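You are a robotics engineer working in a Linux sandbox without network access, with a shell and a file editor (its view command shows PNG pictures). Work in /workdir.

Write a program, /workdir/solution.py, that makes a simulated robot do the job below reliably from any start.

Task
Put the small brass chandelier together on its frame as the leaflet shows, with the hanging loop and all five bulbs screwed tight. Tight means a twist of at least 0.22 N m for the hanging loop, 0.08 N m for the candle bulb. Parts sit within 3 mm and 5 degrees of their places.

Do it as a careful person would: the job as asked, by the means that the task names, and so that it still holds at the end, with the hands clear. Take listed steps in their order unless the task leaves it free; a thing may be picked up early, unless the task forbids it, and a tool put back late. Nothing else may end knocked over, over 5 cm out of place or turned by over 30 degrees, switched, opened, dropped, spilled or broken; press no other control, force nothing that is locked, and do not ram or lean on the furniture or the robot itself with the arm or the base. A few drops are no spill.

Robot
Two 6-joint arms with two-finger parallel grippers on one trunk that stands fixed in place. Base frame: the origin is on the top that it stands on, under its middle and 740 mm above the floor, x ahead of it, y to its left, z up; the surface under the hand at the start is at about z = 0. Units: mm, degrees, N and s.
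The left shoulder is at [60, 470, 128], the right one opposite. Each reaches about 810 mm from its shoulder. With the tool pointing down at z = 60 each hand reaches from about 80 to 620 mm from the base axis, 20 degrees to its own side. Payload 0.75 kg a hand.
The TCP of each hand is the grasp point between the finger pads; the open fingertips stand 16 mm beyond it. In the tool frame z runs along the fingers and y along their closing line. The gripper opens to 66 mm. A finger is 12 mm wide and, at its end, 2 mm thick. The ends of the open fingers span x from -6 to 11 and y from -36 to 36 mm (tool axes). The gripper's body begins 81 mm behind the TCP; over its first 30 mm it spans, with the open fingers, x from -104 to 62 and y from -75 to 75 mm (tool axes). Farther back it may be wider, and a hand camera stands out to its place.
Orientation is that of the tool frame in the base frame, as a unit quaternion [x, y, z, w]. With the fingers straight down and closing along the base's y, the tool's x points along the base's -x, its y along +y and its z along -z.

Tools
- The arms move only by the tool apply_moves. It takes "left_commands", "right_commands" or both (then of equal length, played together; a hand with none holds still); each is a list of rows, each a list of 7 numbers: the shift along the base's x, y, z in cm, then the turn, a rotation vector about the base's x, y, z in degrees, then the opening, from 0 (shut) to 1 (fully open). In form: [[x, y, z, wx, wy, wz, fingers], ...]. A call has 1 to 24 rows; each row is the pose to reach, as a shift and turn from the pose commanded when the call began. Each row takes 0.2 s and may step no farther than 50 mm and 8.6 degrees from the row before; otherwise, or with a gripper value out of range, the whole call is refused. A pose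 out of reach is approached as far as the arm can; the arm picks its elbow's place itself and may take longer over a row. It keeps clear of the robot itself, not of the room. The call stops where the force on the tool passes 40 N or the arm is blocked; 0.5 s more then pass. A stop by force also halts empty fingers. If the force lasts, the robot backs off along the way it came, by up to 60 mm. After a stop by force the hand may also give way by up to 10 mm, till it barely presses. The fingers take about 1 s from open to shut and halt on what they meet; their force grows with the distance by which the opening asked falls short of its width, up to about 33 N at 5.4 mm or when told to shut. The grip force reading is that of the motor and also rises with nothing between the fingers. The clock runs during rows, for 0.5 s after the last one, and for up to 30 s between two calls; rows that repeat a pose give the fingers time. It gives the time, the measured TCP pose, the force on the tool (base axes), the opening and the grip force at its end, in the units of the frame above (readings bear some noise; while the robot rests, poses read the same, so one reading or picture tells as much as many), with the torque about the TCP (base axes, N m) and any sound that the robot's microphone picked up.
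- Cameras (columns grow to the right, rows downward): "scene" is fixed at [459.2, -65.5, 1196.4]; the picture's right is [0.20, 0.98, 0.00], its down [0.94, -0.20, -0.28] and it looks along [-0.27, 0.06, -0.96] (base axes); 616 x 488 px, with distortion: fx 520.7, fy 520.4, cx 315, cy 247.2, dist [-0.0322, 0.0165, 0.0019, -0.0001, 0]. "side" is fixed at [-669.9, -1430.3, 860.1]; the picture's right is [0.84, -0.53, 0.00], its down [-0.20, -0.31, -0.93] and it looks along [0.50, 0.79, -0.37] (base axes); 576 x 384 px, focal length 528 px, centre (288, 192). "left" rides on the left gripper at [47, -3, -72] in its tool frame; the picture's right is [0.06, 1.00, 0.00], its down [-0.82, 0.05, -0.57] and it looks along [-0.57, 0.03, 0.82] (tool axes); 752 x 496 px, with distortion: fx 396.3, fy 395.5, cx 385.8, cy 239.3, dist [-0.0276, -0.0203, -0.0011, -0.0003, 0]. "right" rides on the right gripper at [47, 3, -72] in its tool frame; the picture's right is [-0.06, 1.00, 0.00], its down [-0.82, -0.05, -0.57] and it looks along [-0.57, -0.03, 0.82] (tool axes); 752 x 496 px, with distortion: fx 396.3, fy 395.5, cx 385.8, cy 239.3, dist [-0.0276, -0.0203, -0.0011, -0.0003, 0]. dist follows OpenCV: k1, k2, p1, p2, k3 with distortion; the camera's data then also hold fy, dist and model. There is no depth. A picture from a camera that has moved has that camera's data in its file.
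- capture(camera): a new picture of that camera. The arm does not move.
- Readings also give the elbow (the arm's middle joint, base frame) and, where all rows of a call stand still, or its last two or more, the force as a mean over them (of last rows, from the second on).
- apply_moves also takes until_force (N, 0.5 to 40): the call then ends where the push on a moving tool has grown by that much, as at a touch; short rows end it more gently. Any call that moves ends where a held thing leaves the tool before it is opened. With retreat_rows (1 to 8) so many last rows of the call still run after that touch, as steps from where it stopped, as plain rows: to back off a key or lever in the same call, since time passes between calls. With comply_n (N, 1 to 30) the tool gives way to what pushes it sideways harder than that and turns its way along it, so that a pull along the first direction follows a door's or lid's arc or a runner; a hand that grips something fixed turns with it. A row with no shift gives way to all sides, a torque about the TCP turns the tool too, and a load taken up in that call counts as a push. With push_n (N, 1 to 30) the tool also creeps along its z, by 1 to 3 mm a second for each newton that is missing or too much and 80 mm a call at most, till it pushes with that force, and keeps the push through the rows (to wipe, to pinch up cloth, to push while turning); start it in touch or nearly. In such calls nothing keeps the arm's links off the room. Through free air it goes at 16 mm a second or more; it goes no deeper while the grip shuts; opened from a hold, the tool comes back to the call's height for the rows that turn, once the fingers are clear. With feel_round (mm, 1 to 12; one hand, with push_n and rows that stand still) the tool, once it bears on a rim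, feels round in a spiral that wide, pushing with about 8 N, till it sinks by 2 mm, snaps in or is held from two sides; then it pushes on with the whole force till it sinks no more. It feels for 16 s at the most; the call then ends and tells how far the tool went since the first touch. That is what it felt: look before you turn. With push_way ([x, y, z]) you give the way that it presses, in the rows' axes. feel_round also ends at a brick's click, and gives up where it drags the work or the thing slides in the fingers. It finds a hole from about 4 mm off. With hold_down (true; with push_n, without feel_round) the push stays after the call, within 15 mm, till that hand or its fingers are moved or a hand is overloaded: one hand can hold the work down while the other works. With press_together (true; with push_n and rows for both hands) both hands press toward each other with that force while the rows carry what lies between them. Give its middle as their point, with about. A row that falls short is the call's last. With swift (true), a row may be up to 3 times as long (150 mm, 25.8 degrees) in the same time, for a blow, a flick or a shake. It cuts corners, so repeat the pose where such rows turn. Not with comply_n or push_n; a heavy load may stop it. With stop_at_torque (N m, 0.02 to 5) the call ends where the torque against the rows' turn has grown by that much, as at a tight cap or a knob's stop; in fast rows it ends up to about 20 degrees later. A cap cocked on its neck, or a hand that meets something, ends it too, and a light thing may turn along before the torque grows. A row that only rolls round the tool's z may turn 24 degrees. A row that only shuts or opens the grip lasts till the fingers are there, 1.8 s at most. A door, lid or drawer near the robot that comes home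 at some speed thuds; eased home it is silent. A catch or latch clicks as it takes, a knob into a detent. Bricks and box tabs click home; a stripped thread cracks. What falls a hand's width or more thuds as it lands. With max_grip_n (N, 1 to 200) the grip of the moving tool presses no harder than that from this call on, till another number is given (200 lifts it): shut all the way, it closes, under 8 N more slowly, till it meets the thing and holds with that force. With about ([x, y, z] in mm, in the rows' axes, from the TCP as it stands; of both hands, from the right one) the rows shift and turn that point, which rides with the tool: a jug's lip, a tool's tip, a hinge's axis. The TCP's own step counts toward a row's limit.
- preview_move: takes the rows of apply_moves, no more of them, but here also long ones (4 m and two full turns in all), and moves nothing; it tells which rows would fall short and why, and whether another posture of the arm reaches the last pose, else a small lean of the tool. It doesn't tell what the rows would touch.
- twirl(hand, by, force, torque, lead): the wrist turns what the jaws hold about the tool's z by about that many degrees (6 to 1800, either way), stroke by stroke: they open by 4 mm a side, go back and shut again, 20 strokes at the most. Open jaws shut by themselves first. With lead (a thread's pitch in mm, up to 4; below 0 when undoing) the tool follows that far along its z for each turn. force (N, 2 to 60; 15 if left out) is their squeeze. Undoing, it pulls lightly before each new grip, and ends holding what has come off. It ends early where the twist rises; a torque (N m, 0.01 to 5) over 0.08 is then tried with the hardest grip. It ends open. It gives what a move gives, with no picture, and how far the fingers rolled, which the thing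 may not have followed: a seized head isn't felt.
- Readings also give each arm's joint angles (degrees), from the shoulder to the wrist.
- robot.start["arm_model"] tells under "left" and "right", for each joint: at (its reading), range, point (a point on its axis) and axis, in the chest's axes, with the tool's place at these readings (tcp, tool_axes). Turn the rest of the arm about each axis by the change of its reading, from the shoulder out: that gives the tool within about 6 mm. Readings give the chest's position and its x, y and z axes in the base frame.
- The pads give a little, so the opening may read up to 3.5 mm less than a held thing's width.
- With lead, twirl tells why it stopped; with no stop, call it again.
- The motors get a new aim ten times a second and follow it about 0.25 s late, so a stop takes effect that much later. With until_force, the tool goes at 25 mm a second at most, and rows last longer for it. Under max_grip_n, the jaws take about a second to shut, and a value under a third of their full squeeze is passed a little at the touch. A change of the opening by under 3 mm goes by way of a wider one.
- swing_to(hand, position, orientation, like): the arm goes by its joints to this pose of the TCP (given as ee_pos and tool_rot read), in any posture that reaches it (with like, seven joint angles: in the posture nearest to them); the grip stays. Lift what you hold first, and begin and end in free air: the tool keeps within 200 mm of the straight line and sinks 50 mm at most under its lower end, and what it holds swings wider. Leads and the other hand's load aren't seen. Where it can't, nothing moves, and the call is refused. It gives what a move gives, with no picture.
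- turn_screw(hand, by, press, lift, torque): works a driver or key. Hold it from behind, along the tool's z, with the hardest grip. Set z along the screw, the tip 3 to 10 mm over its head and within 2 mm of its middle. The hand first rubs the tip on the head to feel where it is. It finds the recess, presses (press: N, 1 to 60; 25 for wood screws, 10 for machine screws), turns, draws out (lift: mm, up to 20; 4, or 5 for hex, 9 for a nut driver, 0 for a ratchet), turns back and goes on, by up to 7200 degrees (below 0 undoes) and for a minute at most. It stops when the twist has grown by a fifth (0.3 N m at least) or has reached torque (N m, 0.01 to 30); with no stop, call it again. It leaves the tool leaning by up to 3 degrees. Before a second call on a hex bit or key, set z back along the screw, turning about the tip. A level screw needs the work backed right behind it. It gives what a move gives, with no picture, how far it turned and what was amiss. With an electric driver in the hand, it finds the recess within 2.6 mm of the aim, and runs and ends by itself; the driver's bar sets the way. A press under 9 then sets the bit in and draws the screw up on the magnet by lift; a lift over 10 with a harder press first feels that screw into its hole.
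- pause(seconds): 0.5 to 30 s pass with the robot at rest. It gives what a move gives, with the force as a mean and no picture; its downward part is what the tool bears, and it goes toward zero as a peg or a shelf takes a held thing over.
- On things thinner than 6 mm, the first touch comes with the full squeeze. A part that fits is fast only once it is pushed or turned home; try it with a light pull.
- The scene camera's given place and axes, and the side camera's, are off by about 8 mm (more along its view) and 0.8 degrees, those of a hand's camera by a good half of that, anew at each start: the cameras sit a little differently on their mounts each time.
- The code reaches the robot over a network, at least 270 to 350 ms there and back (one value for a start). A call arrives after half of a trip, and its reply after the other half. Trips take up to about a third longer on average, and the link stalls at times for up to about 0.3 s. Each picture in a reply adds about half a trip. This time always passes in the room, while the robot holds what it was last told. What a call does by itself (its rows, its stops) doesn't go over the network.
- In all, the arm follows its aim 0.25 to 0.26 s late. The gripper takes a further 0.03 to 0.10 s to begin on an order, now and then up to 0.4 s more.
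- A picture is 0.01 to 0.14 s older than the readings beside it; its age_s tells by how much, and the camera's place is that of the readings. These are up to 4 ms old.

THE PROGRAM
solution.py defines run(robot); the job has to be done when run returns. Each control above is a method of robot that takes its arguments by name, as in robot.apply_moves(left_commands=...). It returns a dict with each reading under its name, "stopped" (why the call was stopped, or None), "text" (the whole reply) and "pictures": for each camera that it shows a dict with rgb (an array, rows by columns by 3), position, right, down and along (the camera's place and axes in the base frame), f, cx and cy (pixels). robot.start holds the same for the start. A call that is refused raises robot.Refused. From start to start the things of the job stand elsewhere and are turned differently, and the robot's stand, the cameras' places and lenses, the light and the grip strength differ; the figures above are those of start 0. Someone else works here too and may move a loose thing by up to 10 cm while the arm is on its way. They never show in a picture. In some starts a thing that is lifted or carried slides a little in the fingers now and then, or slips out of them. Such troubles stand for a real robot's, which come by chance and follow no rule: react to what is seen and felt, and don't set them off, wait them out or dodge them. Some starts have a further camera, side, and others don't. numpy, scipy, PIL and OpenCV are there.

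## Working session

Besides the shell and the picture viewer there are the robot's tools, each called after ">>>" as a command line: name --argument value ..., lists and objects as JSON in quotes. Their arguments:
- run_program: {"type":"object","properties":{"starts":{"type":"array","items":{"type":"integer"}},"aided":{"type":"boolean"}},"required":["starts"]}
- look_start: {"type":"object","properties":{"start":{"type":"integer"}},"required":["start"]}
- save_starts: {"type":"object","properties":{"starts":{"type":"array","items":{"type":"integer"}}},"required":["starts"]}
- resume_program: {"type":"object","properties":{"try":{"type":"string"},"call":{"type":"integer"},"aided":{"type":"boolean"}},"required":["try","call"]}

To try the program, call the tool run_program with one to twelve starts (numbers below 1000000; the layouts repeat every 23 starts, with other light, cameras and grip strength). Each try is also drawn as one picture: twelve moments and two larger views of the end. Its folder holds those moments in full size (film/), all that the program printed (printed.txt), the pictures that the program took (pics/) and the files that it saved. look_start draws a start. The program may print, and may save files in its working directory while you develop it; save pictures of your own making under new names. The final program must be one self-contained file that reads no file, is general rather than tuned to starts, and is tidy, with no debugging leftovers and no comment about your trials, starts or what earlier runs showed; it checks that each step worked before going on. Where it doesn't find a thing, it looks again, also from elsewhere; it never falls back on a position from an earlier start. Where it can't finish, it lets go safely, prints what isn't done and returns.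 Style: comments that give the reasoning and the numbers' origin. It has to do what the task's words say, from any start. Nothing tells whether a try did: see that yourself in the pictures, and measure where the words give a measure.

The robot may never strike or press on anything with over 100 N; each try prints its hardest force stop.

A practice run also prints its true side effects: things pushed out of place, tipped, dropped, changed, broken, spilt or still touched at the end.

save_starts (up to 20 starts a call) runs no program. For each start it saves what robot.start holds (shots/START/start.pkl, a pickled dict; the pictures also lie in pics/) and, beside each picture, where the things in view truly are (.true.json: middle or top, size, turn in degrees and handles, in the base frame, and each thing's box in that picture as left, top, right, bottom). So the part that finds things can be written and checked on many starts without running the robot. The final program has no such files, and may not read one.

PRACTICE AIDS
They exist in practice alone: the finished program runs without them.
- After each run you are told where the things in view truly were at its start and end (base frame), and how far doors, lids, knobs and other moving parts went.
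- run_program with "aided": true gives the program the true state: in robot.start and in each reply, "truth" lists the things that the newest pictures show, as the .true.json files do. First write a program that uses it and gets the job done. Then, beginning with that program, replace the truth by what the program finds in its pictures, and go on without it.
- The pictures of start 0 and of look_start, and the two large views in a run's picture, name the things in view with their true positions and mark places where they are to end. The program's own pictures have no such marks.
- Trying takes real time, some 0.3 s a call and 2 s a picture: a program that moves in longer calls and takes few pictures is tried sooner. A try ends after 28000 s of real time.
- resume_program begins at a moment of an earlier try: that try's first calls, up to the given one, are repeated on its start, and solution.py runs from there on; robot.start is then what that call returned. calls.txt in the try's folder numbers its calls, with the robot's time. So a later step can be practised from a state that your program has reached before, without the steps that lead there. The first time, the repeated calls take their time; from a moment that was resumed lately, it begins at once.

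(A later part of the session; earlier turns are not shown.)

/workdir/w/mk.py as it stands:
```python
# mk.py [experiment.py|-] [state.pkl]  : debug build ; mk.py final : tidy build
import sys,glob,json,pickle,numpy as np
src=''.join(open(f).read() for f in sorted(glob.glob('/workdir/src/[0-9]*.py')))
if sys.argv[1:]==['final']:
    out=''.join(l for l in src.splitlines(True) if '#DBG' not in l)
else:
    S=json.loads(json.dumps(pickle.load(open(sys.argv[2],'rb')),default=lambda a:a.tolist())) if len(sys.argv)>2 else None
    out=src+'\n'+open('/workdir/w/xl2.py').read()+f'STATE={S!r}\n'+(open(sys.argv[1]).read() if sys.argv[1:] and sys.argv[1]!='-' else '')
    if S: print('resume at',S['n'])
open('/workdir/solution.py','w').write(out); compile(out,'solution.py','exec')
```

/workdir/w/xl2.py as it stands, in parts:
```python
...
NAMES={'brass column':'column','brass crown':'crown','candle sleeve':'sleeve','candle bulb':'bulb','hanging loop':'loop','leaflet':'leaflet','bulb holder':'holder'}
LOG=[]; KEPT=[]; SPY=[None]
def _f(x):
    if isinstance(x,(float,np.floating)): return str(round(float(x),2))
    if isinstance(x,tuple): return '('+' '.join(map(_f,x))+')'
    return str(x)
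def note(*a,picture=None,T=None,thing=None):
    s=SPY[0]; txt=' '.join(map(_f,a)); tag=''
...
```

View /workdir/runs/033_start18/film.png

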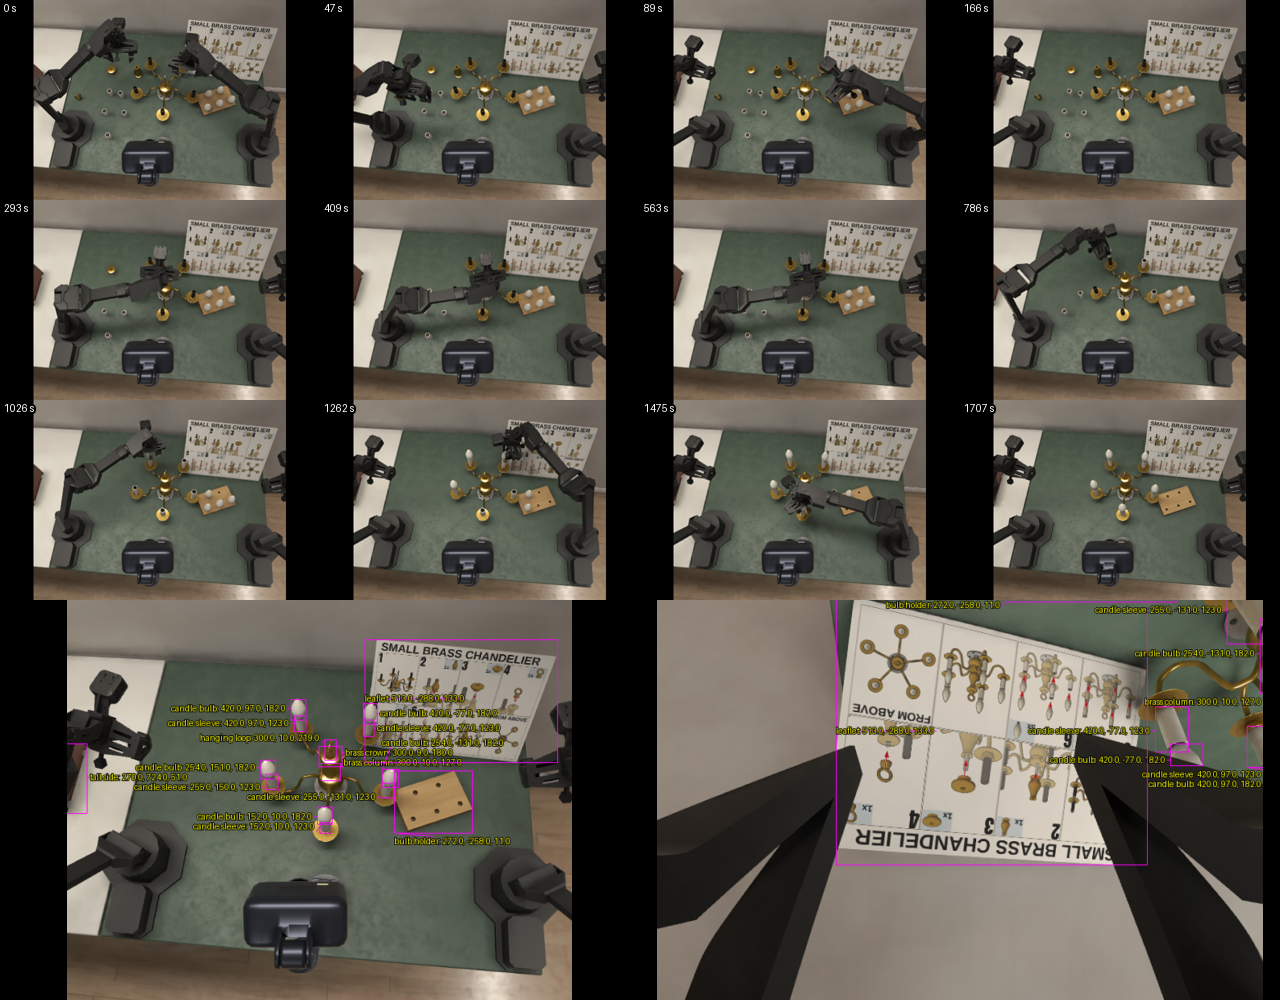

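```bash
cd /workdir; for d in runs/033_start{14,16,17} runs/032* runs/031*; do echo == $d; awk '/GRIP hanging/{p=1} /stroke/{p=0} p' $d/printed.txt | grep -v -E "spot|local|STOP" | cut -c1-150; done
```

```text
== runs/033_start14
106 GRIP hanging loop left [314.4 446.4  -0.1] up 1.0 pitch 45.0 depth -10.0 score 42.75 
116  shut 5.8 [ 0.8 -0.9  0.8 -0.3 -0.2 -0.1] 
118  held [ 0.6  0.4 -1.1  0.  -0. ] 121 0.72 est tilt 0.41 [k14] est-truth [ 4.2 -3.9 -0.2] tilt 1
120  held [-0.5  0.1 -0.1  0.3  1.5] 132 0.79 est tilt 1.66 [k15] est-truth [-0.5 -3.   0.4] tilt 1
122    over [ 0.1 -0.6  5.2] tilt [-0.1  0. ] F [ 0.6 -0.2  0.6] w 5.8 
123    down [ 0.8 -1.1  0.2] tilt [-0.8  0.6] F [-3.1  4.7 11.1] w 5.8 
  TEXT 124 the left tool went since the first touch: [-0.2, 0.6, -1.7]
124    felt [ 0.9 -0.6 -1.6] tilt [-0.7  1.3] F [-0.5 -0.4  6.8] w 5.7 
126    turned [ 0.5 -1.6 -1.9] tilt [-1.2  0.4] F [-2.2  1.7 10.6] w 5.7 
127    pulled [ 0.4 -1.  -1.8] tilt [-1.  -0.8] F [-1.4 -1.1 -0.7] w 5.7 
128    pulled [ 0.4 -0.7 -1.7] tilt [-0.9 -1.6] F [-1.8 -0.5 -4. ] w 5.7 
129    pulled [ 0.3 -0.3 -1.6] tilt [-1.4 -1.8] F [  0.9 -10.2 -12.9] w 5.7 
== runs/033_start16
101 GRIP hanging loop left [329.8 434.2  -0.1] up 1.0 pitch 45.0 depth -10.0 score 42.82 
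110  shut 5.9 [-0.1 -0.7 -0.6  0.2  0.1  0.1] 
112  held [ 1.5 -0.2  0.6  0.  -0. ] 123 0.71 est tilt 0.27 [k14] est-truth [ 2.3  0.  -0.9] tilt 0
114  held [-0.  -0.1  0.3  0.  -0. ] 125 0.71 est tilt 0.51 [k15] est-truth [ 3.  -1.5 -0.9] tilt 1
115    over [0.4 0.  6.7] tilt [-0.  -0.3] F [-0.4 -1.9 -0.1] w 5.9 
116    down [ 0.8 -0.4 -2.5] tilt [-0.8  0.3] F [ 0.4 -3.9  6.8] w 5.9 
  TEXT 117 the left tool went since the first touch: [0.5, 0.4, -1.0]
117    felt [ 1.7 -0.3 -3.7] tilt [-1.8  0.9] F [-0.6 -1.7  6.8] w 5.8 
119    turned [ 1.2  0.1 -4.1] tilt [-1.  -0.7] F [-1.   6.5  9.9] w 5.8 
120    pulled [ 1.   0.6 -3.8] tilt [-0.5 -1.6] F [ 2.5 -0.6 -5.7] w 5.8 
== runs/033_start17
100 GRIP hanging loop left [258.9 431.1  -0.1] up 1.0 pitch 45.0 depth -10.0 score 42.32 
108  shut 5.9 [-0.4 -0.5 -0.7 -0.1  0.1  0.3] 
110  held [-2.9  0.1 -1.1  0.1  0.9] 116 0.84 est tilt 1.4 [k14] est-truth [ 6.1  0.4 -0.2] tilt 0
112  held [ 0.4 -0.  -0.  -0.   0. ] 120 0.75 est tilt 0.36 [k15] est-truth [ 2.8 -0.6 -0.5] tilt 1
113    over [-0.4 -0.1  7.6] tilt [ 0.  -0.1] F [-0.1  0.2  2.2] w 5.9 
114    down [-0.3 -1.4 -0.1] tilt [-0.3  0.7] F [-4.3  6.4 10.8] w 5.9 
  TEXT 115 the left tool went since the first touch: [-0.2, 0.2, -0.4]
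115    felt [ 0.2 -1.8 -0.6] tilt [-1.4  1.9] F [-0.6 -1.2  6.8] w 5.9 
117    turned [-0.8 -2.1 -0.6] tilt [-0.6  0.5] F [-4.2  5.7 10.4] w 6.0 
118    pulled [-0.8 -1.5 -0.5] tilt [-0.6 -0.8] F [-2.1 -0.7 -1.4] w 5.9 
119    pulled [-0.8 -1.1 -0.4] tilt [-0.9 -1.3] F [ 1.  -6.8 -8.8] w 5.9 
== runs/032_start10
98 GRIP hanging loop left [370.9 465.9  -0. ] up 1.0 pitch 45.0 depth 1.0 score 43.0 
107  shut 6.1 [-0.5 -1.  -0.2 -0.2  0.  -0.3] 
109  held [-0.2  1.3  0.7 -0.1  2.3] 177 0.67 est tilt 2.46 [k14] est-truth [ 7.  -1.8  0.2] tilt 0
112  held [ 1.3 -0.1  0.2 -0.2 -3. ] 182 0.79 est tilt 2.53 [k15] est-truth [ 3.1 -2.  -1.5] tilt 2
116    over [0.1 0.7 7.5] tilt [0.1 0.1] F [ 0.6 -1.5 -1. ] w 6.1 
117    down [ 0.7  0.1 -0.6] tilt [-0.4  0.6] F [ 0.5 -5.5  4.3] w 6.1 
  TEXT 118 the left tool went since the first touch: [-0.4, -0.4, -1.4]
118    felt [ 0.8 -1.2 -2. ] tilt [-1.1  1.2] F [-1.4 -0.5  6.8] w 6.1 
120    turned [ 2.6 -1.2 -2.6] tilt [-1.   1.1] F [-0.9 -8.  10. ] w 6.1 
121    pulled [ 1.9 -0.7 -2.2] tilt [0.1 0.2] F [  4.8 -13.6  -8.3] w 6.1 
== runs/032_start11
118 GRIP hanging loop left [325.7 421.   -0. ] up 1.0 pitch 45.0 depth 1.0 score 42.97 
127  shut 6.0 [ 0.3  1.  -1.3  0.4  0.1 -0.4] 
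129  held [ 0.7  1.4 -1.2 -0.2  0.2] 136 0.72 est tilt 0.65 [k15] est-truth [-4.6  2.5 -1. ] tilt 1
131  held [-0.6 -0.1  0.1 -0.3  1.9] 133 0.82 est tilt 2.27 [k16] est-truth [-2.3  3.  -1.1] tilt 1
133    over [0.6 0.2 3.3] tilt [-0.1 -0.7] F [-0.1 -3.2  0.5] w 6.0 
134    down [ 1.4 -0.7  1.9] tilt [-0.7  0.8] F [ 1.  -3.   7.1] w 6.0 
  TEXT 135 the left tool went since the first touch: [-0.8, 1.2, -3.5]
135    felt [ 0.7 -0.2 -1.8] tilt [-0.9  2.3] F [ 0.3 -1.4  6.7] w 6.0 
137    turned [ 2.4 -2.4 -2.2] tilt [-1.4  0.9] F [ 1.3 -5.1  8.8] w 6.0 
138    pulled [ 2.  -1.7 -1.8] tilt [-0.7 -0.3] F [  6.2 -10.9  -8.5] w 6.0 
== runs/032_start13
112 GRIP hanging loop left [404.2 435.5  -0.1] up 1.0 pitch 45.0 depth 1.0 score 42.39 
120  shut 5.7 [-1.3 -1.3 -1.1 -0.3  0.1  0.2] 
122  held [ 0.9 -1.3 -1.5  0.6  0.9] 116 0.72 est tilt 1.3 [k14] est-truth [ 2.3 -2.9 -1.4] tilt 0
125  held [ 0.7  0.1  0.3  0.1 -2.3] 116 0.85 est tilt 1.98 [k15] est-truth [ 0.2 -2.6 -1.1] tilt 1
128    over [ 0.2 -0.2  0.6] tilt [ 0.1 -0.4] F [ 0.2 -2.8  0. ] w 5.7 
129    down [-0.5 -0.1 -0.2] tilt [-0.7  0.5] F [-0.1 -5.   6.2] w 5.7 
  TEXT 130 the left tool went since the first touch: [0.3, 0.7, -0.8]
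130    felt [ 0.6 -0.6 -0.8] tilt [-1.9  2.1] F [-0.3 -2.2  6.8] w 5.7 
132    turned [-0.1 -0.7 -1.3] tilt [-1.5  0.4] F [  3.7 -10.5   8.3] w 5.7 
133    pulled [-1.   0.3 -0.8] tilt [-0.5 -0.8] F [  6.8 -15.5  -7.2] w 5.7 
== runs/032_start5
160 GRIP hanging loop left [228.7 441.3  -0.3] up 1.0 pitch 40.0 depth 1.0 score 38.33 
170  shut 5.9 [ 1.8 -0.   0.1  0.1 -0.2  0.3] 
172  held [ 2.  -0.1  0.3 -0.2  3.2] 131 0.78 est tilt 2.77 [k20] est-truth [-2.6 -0.2 -0.5] tilt 0
174  held [ 0.  -0.   0.1  0.   0. ] 136 0.85 est tilt 0.39 [k21] est-truth [-4.9 -0.3 -0.4] tilt 3
176    over [-0.6 -0.2  1.6] tilt [ 0.3 -0.4] F [ 1.6 -5.9  1.3] w 5.9 
177    down [ 0.4 -0.  -1.2] tilt [-0.2  0.3] F [ 0.  -2.6  4.7] w 5.9 
  TEXT 178 the left tool went since the first touch: [0.1, 0.6, -0.6]
178    felt [ 0.9 -0.5 -2. ] tilt [-1.1  2.2] F [-0.4 -1.9  6.8] w 5.9 
180    turned [ 2.5 -1.6 -2. ] tilt [-1.5  0.4] F [-6.3 10.2 11.2] w 5.9 
181    pulled [ 2.1 -1.2 -1.8] tilt [-1.  -0.6] F [-2.9  1.3  0.3] w 5.9 
182    pulled [ 2.  -0.8 -1.6] tilt [-0.9 -1.4] F [  3.6  -9.9 -11. ] w 5.9 
== runs/032_start6
108 GRIP hanging loop left [385.1 307.3  -0.1] up 1.0 pitch 40.0 depth 1.0 score 36.53 
117  shut 6.0 [-0.1  0.9  0.1  0.2 -0.4 -0. ] 
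119  held [ 3.5 -0.7  1.  -0.   3. ] 111 0.82 est tilt 3.61 [k14] est-truth [ 1.6  2.  -1. ] tilt 0
122  held [ 0.7 -0.2 -0.4 -0.  -0.7] 110 0.8 est tilt 0.36 [k15] est-truth [ 2.7  1.5 -0.2] tilt 3
124    over [ 0.5 -0.5  5.9] tilt [-0.2 -0.3] F [ 1.4 -2.1  1. ] w 6.0 
125    down [ 1.2  0.3 -1.9] tilt [-0.5  0.6] F [0.6 3.3 6. ] w 6.0 
  TEXT 126 the left tool went since the first touch: [-0.1, 0.4, -0.5]
126    felt [ 1.4 -0.3 -2.9] tilt [-1.3  2.5] F [-0.3  0.4  6.6] w 6.0 
128    turned [ 2.5  0.9 -2.5] tilt [-1.9  0.5] F [ 2.8 -3.4  7.9] w 6.0 
129    pulled [ 2.4  1.7 -2.2] tilt [-1.6 -1.2] F [ 3.5 -4.8 -3.2] w 6.0 
130    pulled [ 2.5  1.9 -2.1] tilt [-1.7 -1.6] F [ 1.9 -3.8 -5.7] w 6.0 
== runs/032_start8
104 GRIP hanging loop left [266.4 424.1  -0.1] up 1.0 pitch 40.0 depth 1.0 score 42.25 
115  shut 5.6 [-0.3 -0.6  0.5  0.   0.1  0.1] 
117  held [-2.3 -1.2 -0.9  0.1  0.1] 92 0.8 est tilt 0.1 [k14] est-truth [10.8 -2.8 -0.1] tilt 0
119  held [ 1.8 -0.1 -0.2  0.  -2.9] 100 0.78 est tilt 2.94 [k15] est-truth [10.   0.5  0.1] tilt 0
121    over [-0.  -0.1  7.3] tilt [ 0.4 -0.2] F [-1.6  2.4 -2.8] w 5.6 
122    down [ 2.8 -1.   2. ] tilt [-0.7  0.9] F [ 1.2 -0.6  9.9] w 5.6 
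  TEXT 123 the left tool went since the first touch: [-5.5, 2.1, 1.2]
hanging loop: the loop has slid in the fingers
hanging loop: the left arm was stopped: stopped in row 3 (left hand): the force on the tool passed its limit at 45 N (the readings are from after the 
hanging loop: the left arm was stopped: stopped in row 4 (left hand): the force on the tool passed its limit at 66 N (the readings are from after the 
hanging loop: the loop is not where it was
hanging loop: the left arm does not get where it should
238   not loop [ 505.1 -450.9    7.9] up -0.22 score 0.21 89 0.58 
Stopped: not found: loop. Not done: hanging loop, sleeve 1, sleeve 2, sleeve 3, sleeve 4, sleeve 5, bulb 1, bulb 2, bulb 3, bulb 4, bulb 5
cpu 1350 calls 238
== runs/031_start12
115 GRIP hanging loop left [336.2 341.1  -0.1] up 1.0 pitch 45.0 depth 1.0 score 42.93 
123  shut 5.8 [-0.4 -0.7 -0.5  0.   0.  -0.3] 
125  held [ 1.8 -0.1 -1.  -0.3 -1. ] 156 0.81 est tilt 1.23 [k14] est-truth [-0.5  2.1 -0.7] tilt 0
127  held [0.4 0.1 0.1 0.1 0.3] 160 0.8 est tilt 0.23 [k15] est-truth [-0.5  1.4 -0.4] tilt 1
131    over [-0.2 -0.1  5.1] tilt [ 0.4 -0.3] F [ 2.  -3.1  0.1] w 5.8 
132    down [ 0.6 -1.5  0.7] tilt [-0.4  0.7] F [-2.5  2.1  5.5] w 5.8 
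  TEXT 133 the left tool went since the first touch: [-0.4, 0.4, -1.7]
133    felt [ 1.  -1.9 -1.3] tilt [-1.9  2.2] F [-1.1 -0.2  6.7] w 5.8 
135    turned [-0.2 -2.  -1.3] tilt [-2.1  0.7] F [ 3.1 -4.1 10.3] w 5.8 
136    pulled [-0.7 -1.4 -1.1] tilt [-1.4 -0.8] F [ 4.4 -6.7 -1.9] w 5.8 
137    pulled [-0.7 -1.2 -1. ] tilt [-1.5 -1.3] F [ 2.7 -5.8 -2. ] w 5.8 
138    pulled [-0.8 -1.  -0.8] tilt [-1.3 -1.9] F [ 4.3 -7.9 -7. ] w 5.8 
== runs/031_start13
== runs/031_start15
127 GRIP hanging loop left [250.1 417.3  -0.1] up 1.0 pitch 30.0 depth 1.0 score 31.18 
136  shut 6.0 [0.  2.9 1.2 0.8 0.1 0.3] 
138  held [ 3.1 -0.1 -1.9 -0.2 -2.7] 184 0.85 est tilt 2.92 [k14] est-truth [ 2.4 -4.2 -0.5] tilt 0
140  held [ 0.3  0.  -0.3 -0.1 -0.3] 185 0.85 est tilt 0.63 [k15] est-truth [-3.2 -1.9  0.5] tilt 3
142    over [0.2 0.  5.9] tilt [ 0.1 -0.2] F [ 0.2 -2.3  1.1] w 6.0 
143    down [-0.8 -0.8  1. ] tilt [-0.2  0.9] F [-1.5 -1.   8.1] w 6.0 
  TEXT 144 the left tool went since the first touch: [0.2, 0.0, -0.6]
144    felt [-0.4 -1.3  0.3] tilt [-0.8  1.9] F [-1.2 -0.6  7.2] w 6.0 
146    turned [-0.3 -2.   0.3] tilt [-2.2  1.5] F [ 1.8 -5.7  8.9] w 6.0 
147    pulled [-0.8 -1.2  0.5] tilt [-1.3 -0.3] F [ 3.4 -7.6 -3.9] w 6.0 
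148    pulled [-0.8 -1.   0.7] tilt [-1.3 -0.8] F [ 2.2 -8.9 -8.1] w 6.0 
== runs/031_start3
125 GRIP hanging loop left [301.3 462.6  -0.1] up 1.0 pitch 45.0 depth 1.0 score 37.47 
135  shut 6.1 [ 0.2  0.3  0.2  0.4 -0.   0.2] 
137  held [ 1.3 -1.7  0.6  0.3  3.6] 119 0.8 est tilt 2.65 [k15] est-truth [-3.1  0.7 -0.3] tilt 0
139  held [ 1.  -0.1  0.2 -0.3 -3.7] 122 0.87 est tilt 3.64 [k16] est-truth [-0.7  1.2 -1.3] tilt 3
141    over [0.1 0.3 6. ] tilt [-0.1  0.2] F [ 1.1 -6.8  1.5] w 6.1 
142    down [ 0.2 -0.5 -1.1] tilt [-0.5  1.2] F [ 2.  -9.4  3.9] w 6.1 
  TEXT 143 the left tool went since the first touch: [1.2, 0.4, -1.8]
143    felt [ 1.8 -0.3 -3.2] tilt [-1.1  1.8] F [-0.9 -1.4  6.9] w 6.1 
145    turned [ 0.9  0.6 -3.8] tilt [-1.7  0.1] F [-1.4  3.9 10.6] w 6.1 
146    pulled [ 0.5  0.9 -3.6] tilt [-1.  -0.9] F [-0.7  6.2  1.9] w 6.1 
147    pulled [ 0.2  1.3 -3.6] tilt [-0.7 -1.3] F [ 3.9 -4.  -6.2] w 6.1 
== runs/031_start4
107 GRIP hanging loop left [324.5 469.9  -0.1] up 1.0 pitch 40.0 depth 1.0 score 41.63 
116  shut 6.1 [ 0.8  1.6  0.7  0.1 -0.5  0.1] 
118  held [ 0.4 -0.6 -0.3  0.4  1. ] 125 0.87 est tilt 0.67 [k14] est-truth [-3.3 -1.9 -1.4] tilt 0
120  held [ 1.7 -0.3 -0.1 -0.6 -3.3] 136 0.77 est tilt 3.14 [k15] est-truth [-5.2 -0.4 -0.6] tilt 1
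124    over [0.4 0.1 5.1] tilt [-0.1 -0.2] F [ 0.8 -3.6  1.2] w 6.1 
125    down [ 1.5 -2.6  0.4] tilt [-0.7  1. ] F [ 3.1 -1.5  5.4] w 6.1 
  TEXT 126 the left tool went since the first touch: [5.0, -6.1, -6.4]
127    felt [ 6.1 -9.2 -6.3] tilt [-0.4  2. ] F [-0.5 -0.4  0.1] w 6.1 
129    turned [-0.9 -2.1 -2.6] tilt [-0.3  0.5] F [-2.3  1.8  0.8] w 6.1 
130    pulled [-0.4  0.1  5.8] tilt [ 0.1 -0. ] F [-3.1  2.9 -2.1] w 6.1 
132  held [ 0.  -0.4 -5.2 -1.  14. ] 113 0.79 est tilt 14.46 [k17] est-truth [-5.5  0.   0.4] tilt 19
134  held [-0.8  0.1  1.3  0.1  0.1] 111 0.87 est tilt 0.35 [k18] est-truth [-6.1 -2.6 -1.4] tilt 1
136    over [0.5 0.2 5. ] tilt [-0.2 -0.2] F [-0.3 -3.6  1. ] w 5.8 
137    down [-0.4 -0.3 -0.5] tilt [-0.7  0.4] F [ 0.2 -6.9 10.4] w 5.8 
  TEXT 138 the left tool went since the first touch: [0.8, -0.5, -0.8]
138    felt [ 0.2 -0.2 -1.1] tilt [-0.7 -0.2] F [-0.9  1.1  7.1] w 5.8 
140    turned [ 0.4 -1.7 -2.6] tilt [-0.9  0. ] F [-8.5 17.2 12.2] w 5.8 
141    pulled [ 0.3 -1.5 -2.4] tilt [-0.5 -0.8] F [-4.1 10.9 -1.3] w 5.8 
142    pulled [ 0.1 -1.3 -2.4] tilt [-0.1 -1.1] F [-2.4  7.9 -3.9] w 5.8 
143    pulled [ 0.3 -0.9 -2. ] tilt [ 0.3 -1.7] F [-1.7  5.8 -7.2] w 5.8 
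== runs/031_start5
108 GRIP hanging loop left [228.1 441.4  -0.2] up 1.0 pitch 40.0 depth 1.0 score 38.3 
117  shut 5.8 [ 0.3  1.1 -0.3  0.  -0.2  0. ] 
119  held [ 3.2  1.1 -0.1 -0.3 -0.8] 167 0.79 est tilt 0.99 [k14] est-truth [-3.  -0.9 -0.8] tilt 0
121  held [-1.4 -0.1  0.4 -0.1  3.3] 168 0.79 est tilt 3.77 [k15] est-truth [-4.8 -0.6 -0.7] tilt 2
123    over [ 0.1 -0.7  6.5] tilt [ 0.  -0.1] F [ 2.5 -4.1  0.5] w 5.8 
124    down [ 1.3 -0.7 -0.7] tilt [-0.6  0.6] F [ 1.3 -3.   4.4] w 5.8 
  TEXT 125 the left tool went since the first touch: [0.0, 0.3, -0.5]
125    felt [ 1.9 -1.6 -1.2] tilt [-1.2  2.5] F [-0.8  0.4  6.8] w 5.8 
127    turned [ 2.  -2.6 -1.4] tilt [-1.9  1.6] F [ 3.7 -8.  10.1] w 5.8 
128    pulled [ 1.9 -2.1 -1.2] tilt [-2.   0.4] F [  3.8 -11.   -1. ] w 5.8 
129    pulled [ 1.7 -1.8 -1.1] tilt [-1.8 -0.1] F [  4.3 -11.3  -6.2] w 5.8 
```

```bash
cd /workdir; cat /tmp/ov.py; python3 /tmp/ov.py loop 033 032 2>&1 | tail -30
```

```text
import sys,re; sys.path.insert(0,'/workdir/w')
from dev import *
np.set_printoptions(precision=1,suppress=True,linewidth=200)
R={}
for f in sorted(sum([glob.glob(f'/workdir/runs/{p}*/printed.txt') for p in sys.argv[2:]],[])):
    d=os.path.dirname(f); L={e['n']:e for e in pickle.load(open(d+'/log.pkl','rb'))}; st=int(d.split('start')[1])%23; lines=open(f).read().split('\n')
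    F=pose([350 if st in(9,12) else 300,10,0])
    for i,l in enumerate(lines):
        m=re.match(r'\d+ GRIP (\w+) .*?(left|right).*pitch (\S+)',l)
        if m: kind={'hanging':'loop'}.get(m[1],m[1]); hand=m[2]; pitch=float(m[3])
        m=re.match(r'(\d+)\s+over \[([^\]]*)\]',l)
        if not m: continue
        n=int(m[1]); r=L[n]['r']; T=read_pose(hand,r)
        tr=[t for t in r.get('truth') or [] if NAMES.get(t['name'])==kind]
        if not tr: continue
        t=min(tr,key=lambda t:np.linalg.norm(t['centre']-T[:3,3])); c=np.array(t['centre'])
        ax=min([F[:3,3],*[(F@S)[:3,3] for S in SOCKETS]],key=lambda a:np.linalg.norm((a-c)[:2]))
        side=unit(T[:3,1]*[1,1,0]); fwd=np.cross(side,UP); e=c-ax
        felt='felt' in ' '.join(lines[i+1:i+5]).split('home')[0].split('turned')[0]
        R.setdefault(kind,[]).append((e@fwd,e@side,t['tilt'],felt))
        if kind==sys.argv[1]:
            seq=[[(x['centre'],x['tilt']) for x in L[k]['r'].get('truth') or [] if NAMES.get(x['name'])==kind][:1] for k in range(n+1,n+4) if k in L]
            print(d[-12:],pitch,np.array([e@fwd,e@side]),t['tilt'],felt,[(np.round([(s[0][0]-ax)@fwd,(s[0][0]-ax)@side,s[0][0][2]]).astype(int).tolist(),s[0][1],L[n+1+j]['r'][hand+'_grip_width']) for j,s in enumerate(seq) if s])
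for k,v in R.items(): v=np.array(v); print(k,len(v),'mean',v.mean(0),'sd',v.std(0))
/032_start10 45.0 [1.2 0.7] 1 True [([1, 1, 229], 4, 6.1), ([0, 0, 228], 0, 6.1), ([0, 0, 228], 0, 6.1)]
/032_start11 45.0 [ 1.  -0.3] 3 True [([2, -1, 230], 1, 6.0), ([0, 0, 228], 0, 6.0), ([0, 0, 228], 0, 6.0)]
/032_start13 45.0 [ 0.8 -1.1] 4 True [([0, 0, 228], 0, 5.7), ([0, 0, 228], 0, 5.7), ([0, 0, 228], 0, 5.7)]
s/032_start5 40.0 [-1.  -0.2] 2 True [([0, 0, 228], 0, 5.9), ([0, 0, 228], 0, 5.9), ([0, 0, 228], 0, 5.9)]
s/032_start6 40.0 [ 0.8 -0.6] 3 True [([0, 0, 228], 0, 6.0), ([0, 0, 228], 0, 6.0), ([0, 0, 228], 0, 6.0)]
s/032_start8 40.0 [2.6 1.7] 3 False [([5, 3, 229], 7, 5.6), ([0, 0, 228], 0, 2.1), ([0, 0, 228], 0, 3.3)]
/033_start14 45.0 [0. 0.] 1 True [([0, 0, 228], 0, 5.8), ([0, 0, 228], 0, 5.7), ([0, 0, 228], 0, 5.7)]
/033_start16 45.0 [0.1 1. ] 1 True [([0, 0, 228], 0, 5.9), ([0, 0, 228], 0, 5.8), ([0, 0, 228], 0, 5.8)]
/033_start17 45.0 [-0.8  0.7] 1 True [([0, 0, 228], 0, 5.9), ([0, 0, 228], 0, 5.9), ([0, 0, 228], 0, 5.9)]
/033_start18 30.0 [ 1.5 -1.4] 1 True [([2, -1, 229], 5, 6.0), ([6, 1, 231], 20, 6.0), ([6, 1, 231], 20, 6.0)]
/033_start18 30.0 [ 2.  -0.4] 3 True [([0, 0, 228], 0, 5.9), ([0, 0, 228], 0, 3.8), ([0, 0, 228], 0, 3.8)]
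s/033_start8 40.0 [2.  0.9] 0 True [([4, 0, 230], 8, 6.2), ([0, 0, 228], 0, 6.2), ([0, 0, 228], 0, 6.2)]
column 11 mean [-0.6  0.1  0.5  0.1] sd [1.2 1.6 0.5 0.3]
crown 11 mean [-0.7  0.1  0.7  0.5] sd [1.9 2.  0.4 0.5]
loop 12 mean [0.9 0.1 1.9 0.9] sd [1.1 0.9 1.2 0.3]
sleeve 50 mean [-1.1 -0.3  0.5  0.3] sd [1.7 1.5 0.6 0.5]
bulb 50 mean [ 0.3 -0.3  0.9  0. ] sd [0.8 0.8 0.7 0.1]
```

```bash
cd /workdir; cp -r src /tmp/src_033; python3 - <<'E'
s=open('w/xl2.py').read()
if 'notes.txt' not in s:
    s=s.replace("LOG=[]; KEPT=[]; SPY=[None]\n","""LOG=[]; KEPT=[]; SPY=[None]
import builtins as _b; _NOTES=open('notes.txt','w')
def print(*a):
    _b.print(*a,file=_NOTES); _NOTES.flush()
    if isinstance(a[0],str) and not a[0].startswith('  '): _b.print(*[str(x)[:200] for x in a])
""")
    open('w/xl2.py','w').write(s)
E
cat > /tmp/nt.sh <<'E'
for d in /workdir/runs/$1*; do [ -f $d/notes.txt ] && cp $d/notes.txt $d/printed.txt; done
E
python3 w/mk.py; tail -5 solution.py | cut -c1-100
```

```text
    if L: t=min(L,key=lambda t:np.linalg.norm(t['centre']-near)); print('   truth',{k:v for k,v in t
def park(s,a):
    sg=1 if a.hand=='left' else -1
    s.travel(a,a.joints_for(pose([200,sg*330,330])@hand_pose(-sg*45,25)))
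STATE=None
```

>>> run_program --starts '[111,135,159,183,2001,3015,4027,5039]' --aided true

```text
start 111: the program ran to its end; ended at 341 s after 71 calls; force stops 0; side effects: none; picture: runs/034_start111/film.png
truly, at the start (base frame, mm): brass column middle [375.0, 201.0, 41.0], turned -126.0 degrees; brass crown middle [425.0, 351.0, 12.0], turned -54.0 degrees; candle sleeve middle [123.0, 243.0, 12.0], turned 110.0 degrees; candle sleeve middle [43.0, 252.0, 29.0], turned -93.0 degrees; candle sleeve middle [186.0, 295.0, 29.0], turned -109.0 degrees; candle sleeve middle [145.0, 347.0, 29.0], turned -89.0 degrees; candle sleeve middle [179.0, 173.0, 29.0], turned -85.0 degrees; hanging loop middle [354.0, 464.0, 27.0], turned -61.0 degrees; candle bulb middle [214.0, -256.0, 52.0], turned -58.0 degrees; candle bulb middle [249.0, -312.0, 52.0], turned -58.0 degrees; candle bulb middle [283.0, -368.0, 52.0], turned -58.0 degrees; candle bulb middle [288.0, -249.0, 52.0], turned -58.0 degrees; candle bulb middle [322.0, -306.0, 52.0], turned -58.0 degrees; bulb holder middle [277.0, -295.0, 11.0], turned -58.0 degrees; leaflet middle [552.0, -263.0, 133.0], turned -89.0 degrees
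truly, at the end (base frame, mm): brass column middle [375.0, 201.0, 41.0], turned -126.0 degrees; brass crown middle [425.0, 351.0, 12.0], turned -54.0 degrees; candle sleeve middle [123.0, 243.0, 12.0], turned 110.0 degrees; candle sleeve middle [43.0, 252.0, 29.0], turned -93.0 degrees; candle sleeve middle [186.0, 295.0, 29.0], turned -109.0 degrees; candle sleeve middle [145.0, 347.0, 29.0], turned -89.0 degrees; candle sleeve middle [179.0, 173.0, 29.0], turned -85.0 degrees; hanging loop middle [354.0, 464.0, 27.0], turned -61.0 degrees; candle bulb middle [214.0, -256.0, 52.0], turned -58.0 degrees; candle bulb middle [249.0, -312.0, 52.0], turned -58.0 degrees; candle bulb middle [283.0, -368.0, 52.0], turned -58.0 degrees; candle bulb middle [288.0, -249.0, 52.0], turned -58.0 degrees; candle bulb middle [322.0, -306.0, 52.0], turned -58.0 degrees; bulb holder middle [277.0, -295.0, 11.0], turned -58.0 degrees; leaflet middle [552.0, -263.0, 133.0], turned -89.0 degrees; tall side middle [270.0, 724.0, 51.0], turned 0.0 degrees
Stopped: the leaflet is not found. Not done: all
cpu 173 calls 71

start 135: the program ran to its end; ended at 1859 s after 731 calls; force stops 0; side effects: none; picture: runs/034_start135/film.png
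truly, at the start (base frame, mm): brass column middle [364.0, 227.0, 41.0], turned -69.0 degrees; brass crown middle [383.0, 383.0, 12.0], turned -69.0 degrees; candle sleeve middle [119.0, 358.0, 29.0], turned -71.0 degrees; candle sleeve middle [252.0, 226.0, 29.0], turned -94.0 degrees; candle sleeve middle [76.0, 144.0, 29.0], turned -86.0 degrees; candle sleeve middle [189.0, 349.0, 29.0], turned -74.0 degrees; candle sleeve middle [198.0, 287.0, 29.0], turned -97.0 degrees; hanging loop middle [231.0, 438.0, 27.0], turned -51.0 degrees; candle bulb middle [201.0, -158.0, 52.0], turned -128.0 degrees; candle bulb middle [160.0, -210.0, 52.0], turned -128.0 degrees; candle bulb middle [119.0, -262.0, 52.0], turned -128.0 degrees; candle bulb middle [232.0, -225.0, 52.0], turned -128.0 degrees; candle bulb middle [191.0, -277.0, 52.0], turned -128.0 degrees; bulb holder middle [186.0, -230.0, 11.0], turned -128.0 degrees; leaflet middle [536.0, -260.0, 133.0], turned -98.0 degrees
truly, at the end (base frame, mm): brass column middle [300.0, 9.0, 127.0], turned 71.0 degrees; brass crown middle [300.0, 10.0, 180.0], turned 131.0 degrees; candle sleeve middle [254.0, 150.0, 123.0], turned 156.0 degrees; candle sleeve middle [254.0, -131.0, 123.0], turned -18.0 degrees; candle sleeve middle [420.0, -77.0, 123.0], turned -175.0 degrees; candle sleeve middle [152.0, 10.0, 123.0], turned -27.0 degrees; candle sleeve middle [420.0, 97.0, 123.0], turned -144.0 degrees; hanging loop middle [300.0, 10.0, 219.0], turned 161.0 degrees; candle bulb middle [420.0, -77.0, 182.0], turned -91.0 degrees; candle bulb middle [152.0, 10.0, 182.0], turned 133.0 degrees; candle bulb middle [254.0, -131.0, 182.0], turned 100.0 degrees; candle bulb middle [420.0, 97.0, 182.0], turned 163.0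 degrees; candle bulb middle [254.0, 151.0, 182.0], turned -155.0 degrees; bulb holder middle [185.0, -231.0, 11.0], turned -128.0 degrees; leaflet middle [536.0, -260.0, 133.0], turned -98.0 degrees; tall side middle [270.0, 724.0, 51.0], turned 0.0 degrees
The chandelier is put together.
cpu 334 calls 731

start 159: the program ran to its end; ended at 1708 s after 718 calls; force stops 0; side effects: none; picture: runs/034_start159/film.png
truly, at the start (base frame, mm): brass column middle [344.0, 213.0, 41.0], turned -54.0 degrees; brass crown middle [378.0, 370.0, 12.0], turned -100.0 degrees; candle sleeve middle [185.0, 413.0, 29.0], turned -75.0 degrees; candle sleeve middle [84.0, 314.0, 29.0], turned -69.0 degrees; candle sleeve middle [85.0, 224.0, 29.0], turned -128.0 degrees; candle sleeve middle [152.0, 282.0, 29.0], turned -102.0 degrees; candle sleeve middle [324.0, 290.0, 29.0], turned -94.0 degrees; hanging loop middle [247.0, 447.0, 27.0], turned -82.0 degrees; candle bulb middle [324.0, -174.0, 52.0], turned -96.0 degrees; candle bulb middle [318.0, -240.0, 52.0], turned -96.0 degrees; candle bulb middle [311.0, -305.0, 52.0], turned -96.0 degrees; candle bulb middle [387.0, -214.0, 52.0], turned -96.0 degrees; candle bulb middle [380.0, -279.0, 52.0], turned -96.0 degrees; bulb holder middle [350.0, -243.0, 11.0], turned -96.0 degrees; leaflet middle [558.0, -286.0, 133.0], turned -88.0 degrees
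truly, at the end (base frame, mm): brass column middle [300.0, 10.0, 127.0], turned 107.0 degrees; brass crown middle [300.0, 10.0, 180.0], turned -151.0 degrees; candle sleeve middle [254.0, 151.0, 123.0], turned -26.0 degrees; candle sleeve middle [152.0, 10.0, 123.0], turned 91.0 degrees; candle sleeve middle [420.0, 97.0, 123.0], turned 50.0 degrees; candle sleeve middle [254.0, -130.0, 123.0], turned -18.0 degrees; candle sleeve middle [420.0, -77.0, 123.0], turned -74.0 degrees; hanging loop middle [300.0, 10.0, 219.0], turned 106.0 degrees; candle bulb middle [152.0, 10.0, 182.0], turned -96.0 degrees; candle bulb middle [254.0, -131.0, 182.0], turned 44.0 degrees; candle bulb middle [420.0, 97.0, 182.0], turned -90.0 degrees; candle bulb middle [420.0, -77.0, 182.0], turned 47.0 degrees; candle bulb middle [254.0, 151.0, 182.0], turned -70.0 degrees; bulb holder middle [349.0, -244.0, 11.0], turned -96.0 degrees; leaflet middle [558.0, -286.0, 133.0], turned -88.0 degrees; tall side middle [270.0, 724.0, 51.0], turned 0.0 degrees
The chandelier is put together.
cpu 313 calls 718

start 183: the program ran to its end; ended at 1671 s after 675 calls; force stops 0; side effects: none; picture: runs/034_start183/film.png
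truly, at the start (base frame, mm): brass column middle [357.0, 157.0, 41.0], turned -77.0 degrees; brass crown middle [460.0, 264.0, 12.0], turned -66.0 degrees; candle sleeve middle [109.0, 333.0, 29.0], turned -64.0 degrees; candle sleeve middle [105.0, 228.0, 29.0], turned -108.0 degrees; candle sleeve middle [50.0, 195.0, 29.0], turned -100.0 degrees; candle sleeve middle [302.0, 350.0, 29.0], turned -104.0 degrees; candle sleeve middle [315.0, 291.0, 29.0], turned -102.0 degrees; hanging loop middle [277.0, 430.0, 27.0], turned -116.0 degrees; candle bulb middle [158.0, -178.0, 52.0], turned -59.0 degrees; candle bulb middle [192.0, -235.0, 52.0], turned -59.0 degrees; candle bulb middle [225.0, -292.0, 52.0], turned -59.0 degrees; candle bulb middle [232.0, -173.0, 52.0], turned -59.0 degrees; candle bulb middle [265.0, -230.0, 52.0], turned -59.0 degrees; leaflet middle [487.0, -187.0, 133.0], turned -107.0 degrees; bulb holder middle [220.0, -218.0, 11.0], turned -59.0 degrees
truly, at the end (base frame, mm): brass column middle [300.0, 10.0, 127.0], turned 25.0 degrees; brass crown middle [300.0, 10.0, 180.0], turned 130.0 degrees; candle sleeve middle [254.0, 150.0, 123.0], turned 61.0 degrees; candle sleeve middle [153.0, 10.0, 123.0], turned -60.0 degrees; candle sleeve middle [420.0, -76.0, 123.0], turned -119.0 degrees; candle sleeve middle [254.0, -131.0, 123.0], turned -19.0 degrees; candle sleeve middle [420.0, 97.0, 123.0], turned -33.0 degrees; hanging loop middle [300.0, 10.0, 219.0], turned -74.0 degrees; candle bulb middle [420.0, 97.0, 182.0], turned -31.0 degrees; candle bulb middle [152.0, 10.0, 182.0], turned 83.0 degrees; candle bulb middle [420.0, -77.0, 182.0], turned 84.0 degrees; candle bulb middle [254.0, -131.0, 182.0], turned 13.0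 degrees; candle bulb middle [254.0, 151.0, 182.0], turned -102.0 degrees; bulb holder middle [220.0, -218.0, 11.0], turned -59.0 degrees; leaflet middle [487.0, -187.0, 133.0], turned -107.0 degrees; tall side middle [270.0, 724.0, 51.0], turned 0.0 degrees
The chandelier is put together.
cpu 316 calls 675

start 2001: the program ran to its end; ended at 1818 s after 715 calls; force stops 0; side effects: none; picture: runs/034_start2001/film.png
truly, at the start (base frame, mm): brass column middle [379.0, 128.0, 41.0], turned -98.0 degrees; brass crown middle [371.0, 382.0, 12.0], turned -87.0 degrees; candle sleeve middle [222.0, 453.0, 29.0], turned -75.0 degrees; candle sleeve middle [67.0, 191.0, 29.0], turned -119.0 degrees; candle sleeve middle [190.0, 303.0, 29.0], turned -53.0 degrees; candle sleeve middle [135.0, 310.0, 29.0], turned -106.0 degrees; candle sleeve middle [297.0, 242.0, 29.0], turned -117.0 degrees; hanging loop middle [312.0, 314.0, 27.0], turned -109.0 degrees; candle bulb middle [291.0, -203.0, 52.0], turned -110.0 degrees; candle bulb middle [269.0, -265.0, 52.0], turned -110.0 degrees; candle bulb middle [247.0, -327.0, 52.0], turned -110.0 degrees; candle bulb middle [342.0, -256.0, 52.0], turned -110.0 degrees; candle bulb middle [320.0, -318.0, 52.0], turned -110.0 degrees; bulb holder middle [300.0, -276.0, 11.0], turned -110.0 degrees; leaflet middle [547.0, -286.0, 133.0], turned -90.0 degrees
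truly, at the end (base frame, mm): brass column middle [299.0, 10.0, 127.0], turned -172.0 degrees; brass crown middle [300.0, 11.0, 180.0], turned -116.0 degrees; candle sleeve middle [255.0, 151.0, 123.0], turned 49.0 degrees; candle sleeve middle [420.0, -77.0, 123.0], turned -133.0 degrees; candle sleeve middle [254.0, -130.0, 123.0], turned 34.0 degrees; candle sleeve middle [420.0, 97.0, 123.0], turned 0.0 degrees; candle sleeve middle [151.0, 10.0, 123.0], turned -87.0 degrees; hanging loop middle [300.0, 10.0, 219.0], turned -34.0 degrees; candle bulb middle [420.0, -77.0, 182.0], turned -129.0 degrees; candle bulb middle [254.0, -131.0, 182.0], turned 23.0 degrees; candle bulb middle [152.0, 10.0, 182.0], turned 64.0 degrees; candle bulb middle [254.0, 151.0, 182.0], turned -97.0 degrees; candle bulb middle [420.0, 97.0, 182.0], turned -118.0 degrees; bulb holder middle [299.0, -278.0, 11.0], turned -109.0 degrees; leaflet middle [547.0, -286.0, 133.0], turned -90.0 degrees; tall side middle [270.0, 724.0, 51.0], turned 0.0 degrees
The chandelier is put together.
cpu 314 calls 715

start 3015: the program ran to its end; ended at 874 s after 337 calls; force stops 0; side effects: none; picture: runs/034_start3015/film.png
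truly, at the start (base frame, mm): brass column middle [420.0, 221.0, 41.0], turned -114.0 degrees; brass crown middle [333.0, 336.0, 12.0], turned -95.0 degrees; candle sleeve middle [124.0, 280.0, 29.0], turned -120.0 degrees; candle sleeve middle [110.0, 231.0, 29.0], turned -100.0 degrees; candle sleeve middle [186.0, 273.0, 29.0], turned -109.0 degrees; candle sleeve middle [324.0, 270.0, 29.0], turned -86.0 degrees; candle sleeve middle [255.0, 297.0, 29.0], turned -129.0 degrees; hanging loop middle [187.0, 468.0, 27.0], turned -93.0 degrees; candle bulb middle [74.0, -140.0, 52.0], turned -80.0 degrees; candle bulb middle [86.0, -205.0, 52.0], turned -80.0 degrees; candle bulb middle [97.0, -270.0, 52.0], turned -80.0 degrees; candle bulb middle [145.0, -161.0, 52.0], turned -80.0 degrees; candle bulb middle [156.0, -226.0, 52.0], turned -80.0 degrees; leaflet middle [526.0, -257.0, 133.0], turned -96.0 degrees
truly, at the end (base frame, mm): brass column middle [299.0, 10.0, 127.0], turned 22.0 degrees; brass crown middle [300.0, 11.0, 180.0], turned -69.0 degrees; candle sleeve middle [124.0, 280.0, 29.0], turned -120.0 degrees; candle sleeve middle [110.0, 231.0, 29.0], turned -100.0 degrees; candle sleeve middle [186.0, 273.0, 29.0], turned -109.0 degrees; candle sleeve middle [324.0, 270.0, 29.0], turned -86.0 degrees; candle sleeve middle [255.0, 297.0, 29.0], turned -129.0 degrees; hanging loop middle [323.0, 392.0, 27.0], turned -17.0 degrees; candle bulb middle [74.0, -140.0, 52.0], turned -80.0 degrees; candle bulb middle [86.0, -205.0, 52.0], turned -80.0 degrees; candle bulb middle [97.0, -270.0, 52.0], turned -80.0 degrees; candle bulb middle [145.0, -161.0, 52.0], turned -80.0 degrees; candle bulb middle [156.0, -226.0, 52.0], turned -80.0 degrees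; bulb holder middle [118.0, -200.0, 11.0], turned -80.0 degrees; leaflet middle [526.0, -257.0, 133.0], turned -96.0 degrees; tall side middle [270.0, 724.0, 51.0], turned 0.0 degrees
hanging loop: the loop had to be set down elsewhere first
hanging loop: the loop had to be set down elsewhere first
hanging loop: the loop had to be set down elsewhere first
hanging loop: the loop had to be set down elsewhere first
hanging loop: the loop had to be set down elsewhere first
hanging loop: the loop had to be set down elsewhere first
hanging loop: the loop is not where it was
hanging loop: the loop had to be set down elsewhere first
hanging loop: the loop had to be set down elsewhere first
hanging loop: the loop had to be set down elsewhere first
Stopped: the hanging loop could not be fitted. Not done: hanging loop, sleeve 1, sleeve 2, sleeve 3, sleeve 4, sleeve 5, bulb 1, bulb 2, bulb 3, bulb 4, bulb 5
cpu 370 calls 337

start 4027: the program ran to its end; ended at 952 s after 351 calls; force stops 0; side effects: none; picture: runs/034_start4027/film.png
truly, at the start (base frame, mm): brass column middle [420.0, 221.0, 41.0], turned -114.0 degrees; brass crown middle [333.0, 336.0, 12.0], turned -95.0 degrees; candle sleeve middle [124.0, 280.0, 29.0], turned -120.0 degrees; candle sleeve middle [110.0, 231.0, 29.0], turned -100.0 degrees; candle sleeve middle [186.0, 273.0, 29.0], turned -109.0 degrees; candle sleeve middle [324.0, 270.0, 29.0], turned -86.0 degrees; candle sleeve middle [255.0, 297.0, 29.0], turned -129.0 degrees; hanging loop middle [187.0, 468.0, 27.0], turned -93.0 degrees; candle bulb middle [74.0, -140.0, 52.0], turned -80.0 degrees; candle bulb middle [86.0, -205.0, 52.0], turned -80.0 degrees; candle bulb middle [97.0, -270.0, 52.0], turned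 -80.0 degrees; candle bulb middle [145.0, -161.0, 52.0], turned -80.0 degrees; candle bulb middle [156.0, -226.0, 52.0], turned -80.0 degrees; leaflet middle [526.0, -257.0, 133.0], turned -96.0 degrees
truly, at the end (base frame, mm): brass column middle [300.0, 10.0, 127.0], turned 20.0 degrees; brass crown middle [300.0, 9.0, 180.0], turned -72.0 degrees; candle sleeve middle [124.0, 280.0, 29.0], turned -120.0 degrees; candle sleeve middle [110.0, 231.0, 29.0], turned -100.0 degrees; candle sleeve middle [186.0, 273.0, 29.0], turned -109.0 degrees; candle sleeve middle [324.0, 270.0, 29.0], turned -86.0 degrees; candle sleeve middle [255.0, 297.0, 29.0], turned -129.0 degrees; hanging loop middle [113.0, 121.0, 27.0], turned 102.0 degrees; candle bulb middle [74.0, -140.0, 52.0], turned -80.0 degrees; candle bulb middle [86.0, -205.0, 52.0], turned -80.0 degrees; candle bulb middle [97.0, -270.0, 52.0], turned -80.0 degrees; candle bulb middle [145.0, -161.0, 52.0], turned -80.0 degrees; candle bulb middle [156.0, -226.0, 52.0], turned -80.0 degrees; bulb holder middle [118.0, -200.0, 11.0], turned -80.0 degrees; leaflet middle [526.0, -257.0, 133.0], turned -96.0 degrees; tall side middle [270.0, 724.0, 51.0], turned 0.0 degrees
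hanging loop: the loop had to be set down elsewhere first
hanging loop: the loop had to be set down elsewhere first
hanging loop: the loop had to be set down elsewhere first
hanging loop: the loop had to be set down elsewhere first
hanging loop: the loop had to be set down elsewhere first
hanging loop: the loop had to be set down elsewhere first
hanging loop: the loop had to be set down elsewhere first
hanging loop: the loop had to be set down elsewhere first
hanging loop: the loop had to be set down elsewhere first
hanging loop: the loop had to be set down elsewhere first
Stopped: the hanging loop could not be fitted. Not done: hanging loop, sleeve 1, sleeve 2, sleeve 3, sleeve 4, sleeve 5, bulb 1, bulb 2, bulb 3, bulb 4, bulb 5
cpu 599 calls 351

start 5039: the program ran to its end; ended at 879 s after 343 calls; force stops 0; side effects: none; picture: runs/034_start5039/film.png
truly, at the start (base frame, mm): brass column middle [420.0, 221.0, 41.0], turned -114.0 degrees; brass crown middle [333.0, 336.0, 12.0], turned -95.0 degrees; candle sleeve middle [124.0, 280.0, 29.0], turned -120.0 degrees; candle sleeve middle [110.0, 231.0, 29.0], turned -100.0 degrees; candle sleeve middle [186.0, 273.0, 29.0], turned -109.0 degrees; candle sleeve middle [324.0, 270.0, 29.0], turned -86.0 degrees; candle sleeve middle [255.0, 297.0, 29.0], turned -129.0 degrees; hanging loop middle [187.0, 468.0, 27.0], turned -93.0 degrees; candle bulb middle [74.0, -140.0, 52.0], turned -80.0 degrees; candle bulb middle [86.0, -205.0, 52.0], turned -80.0 degrees; candle bulb middle [97.0, -270.0, 52.0], turned -80.0 degrees; candle bulb middle [145.0, -161.0, 52.0], turned -80.0 degrees; candle bulb middle [156.0, -226.0, 52.0], turned -80.0 degrees; leaflet middle [526.0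, -257.0, 133.0], turned -96.0 degrees
truly, at the end (base frame, mm): brass column middle [300.0, 10.0, 127.0], turned 10.0 degrees; brass crown middle [301.0, 10.0, 180.0], turned -59.0 degrees; candle sleeve middle [124.0, 280.0, 29.0], turned -120.0 degrees; candle sleeve middle [110.0, 231.0, 29.0], turned -100.0 degrees; candle sleeve middle [186.0, 273.0, 29.0], turned -109.0 degrees; candle sleeve middle [324.0, 270.0, 29.0], turned -86.0 degrees; candle sleeve middle [255.0, 297.0, 29.0], turned -129.0 degrees; hanging loop middle [112.0, 119.0, 27.0], turned 102.0 degrees; candle bulb middle [74.0, -140.0, 52.0], turned -80.0 degrees; candle bulb middle [86.0, -205.0, 52.0], turned -80.0 degrees; candle bulb middle [97.0, -270.0, 52.0], turned -80.0 degrees; candle bulb middle [145.0, -161.0, 52.0], turned -80.0 degrees; candle bulb middle [156.0, -226.0, 52.0], turned -80.0 degrees; bulb holder middle [118.0, -200.0, 11.0], turned -80.0 degrees; leaflet middle [526.0, -257.0, 133.0], turned -96.0 degrees; tall side middle [270.0, 724.0, 51.0], turned 0.0 degrees
column: the column is not where it was
hanging loop: the loop had to be set down elsewhere first
hanging loop: the loop had to be set down elsewhere first
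hanging loop: the loop had to be set down elsewhere first
hanging loop: the loop had to be set down elsewhere first
hanging loop: the loop had to be set down elsewhere first
hanging loop: the loop had to be set down elsewhere first
hanging loop: the loop had to be set down elsewhere first
hanging loop: the loop had to be set down elsewhere first
hanging loop: the loop had to be set down elsewhere first
hanging loop: the loop had to be set down elsewhere first
Stopped: the hanging loop could not be fitted. Not done: hanging loop, sleeve 1, sleeve 2, sleeve 3, sleeve 4, sleeve 5, bulb 1, bulb 2, bulb 3, bulb 4, bulb 5
cpu 336 calls 343
```

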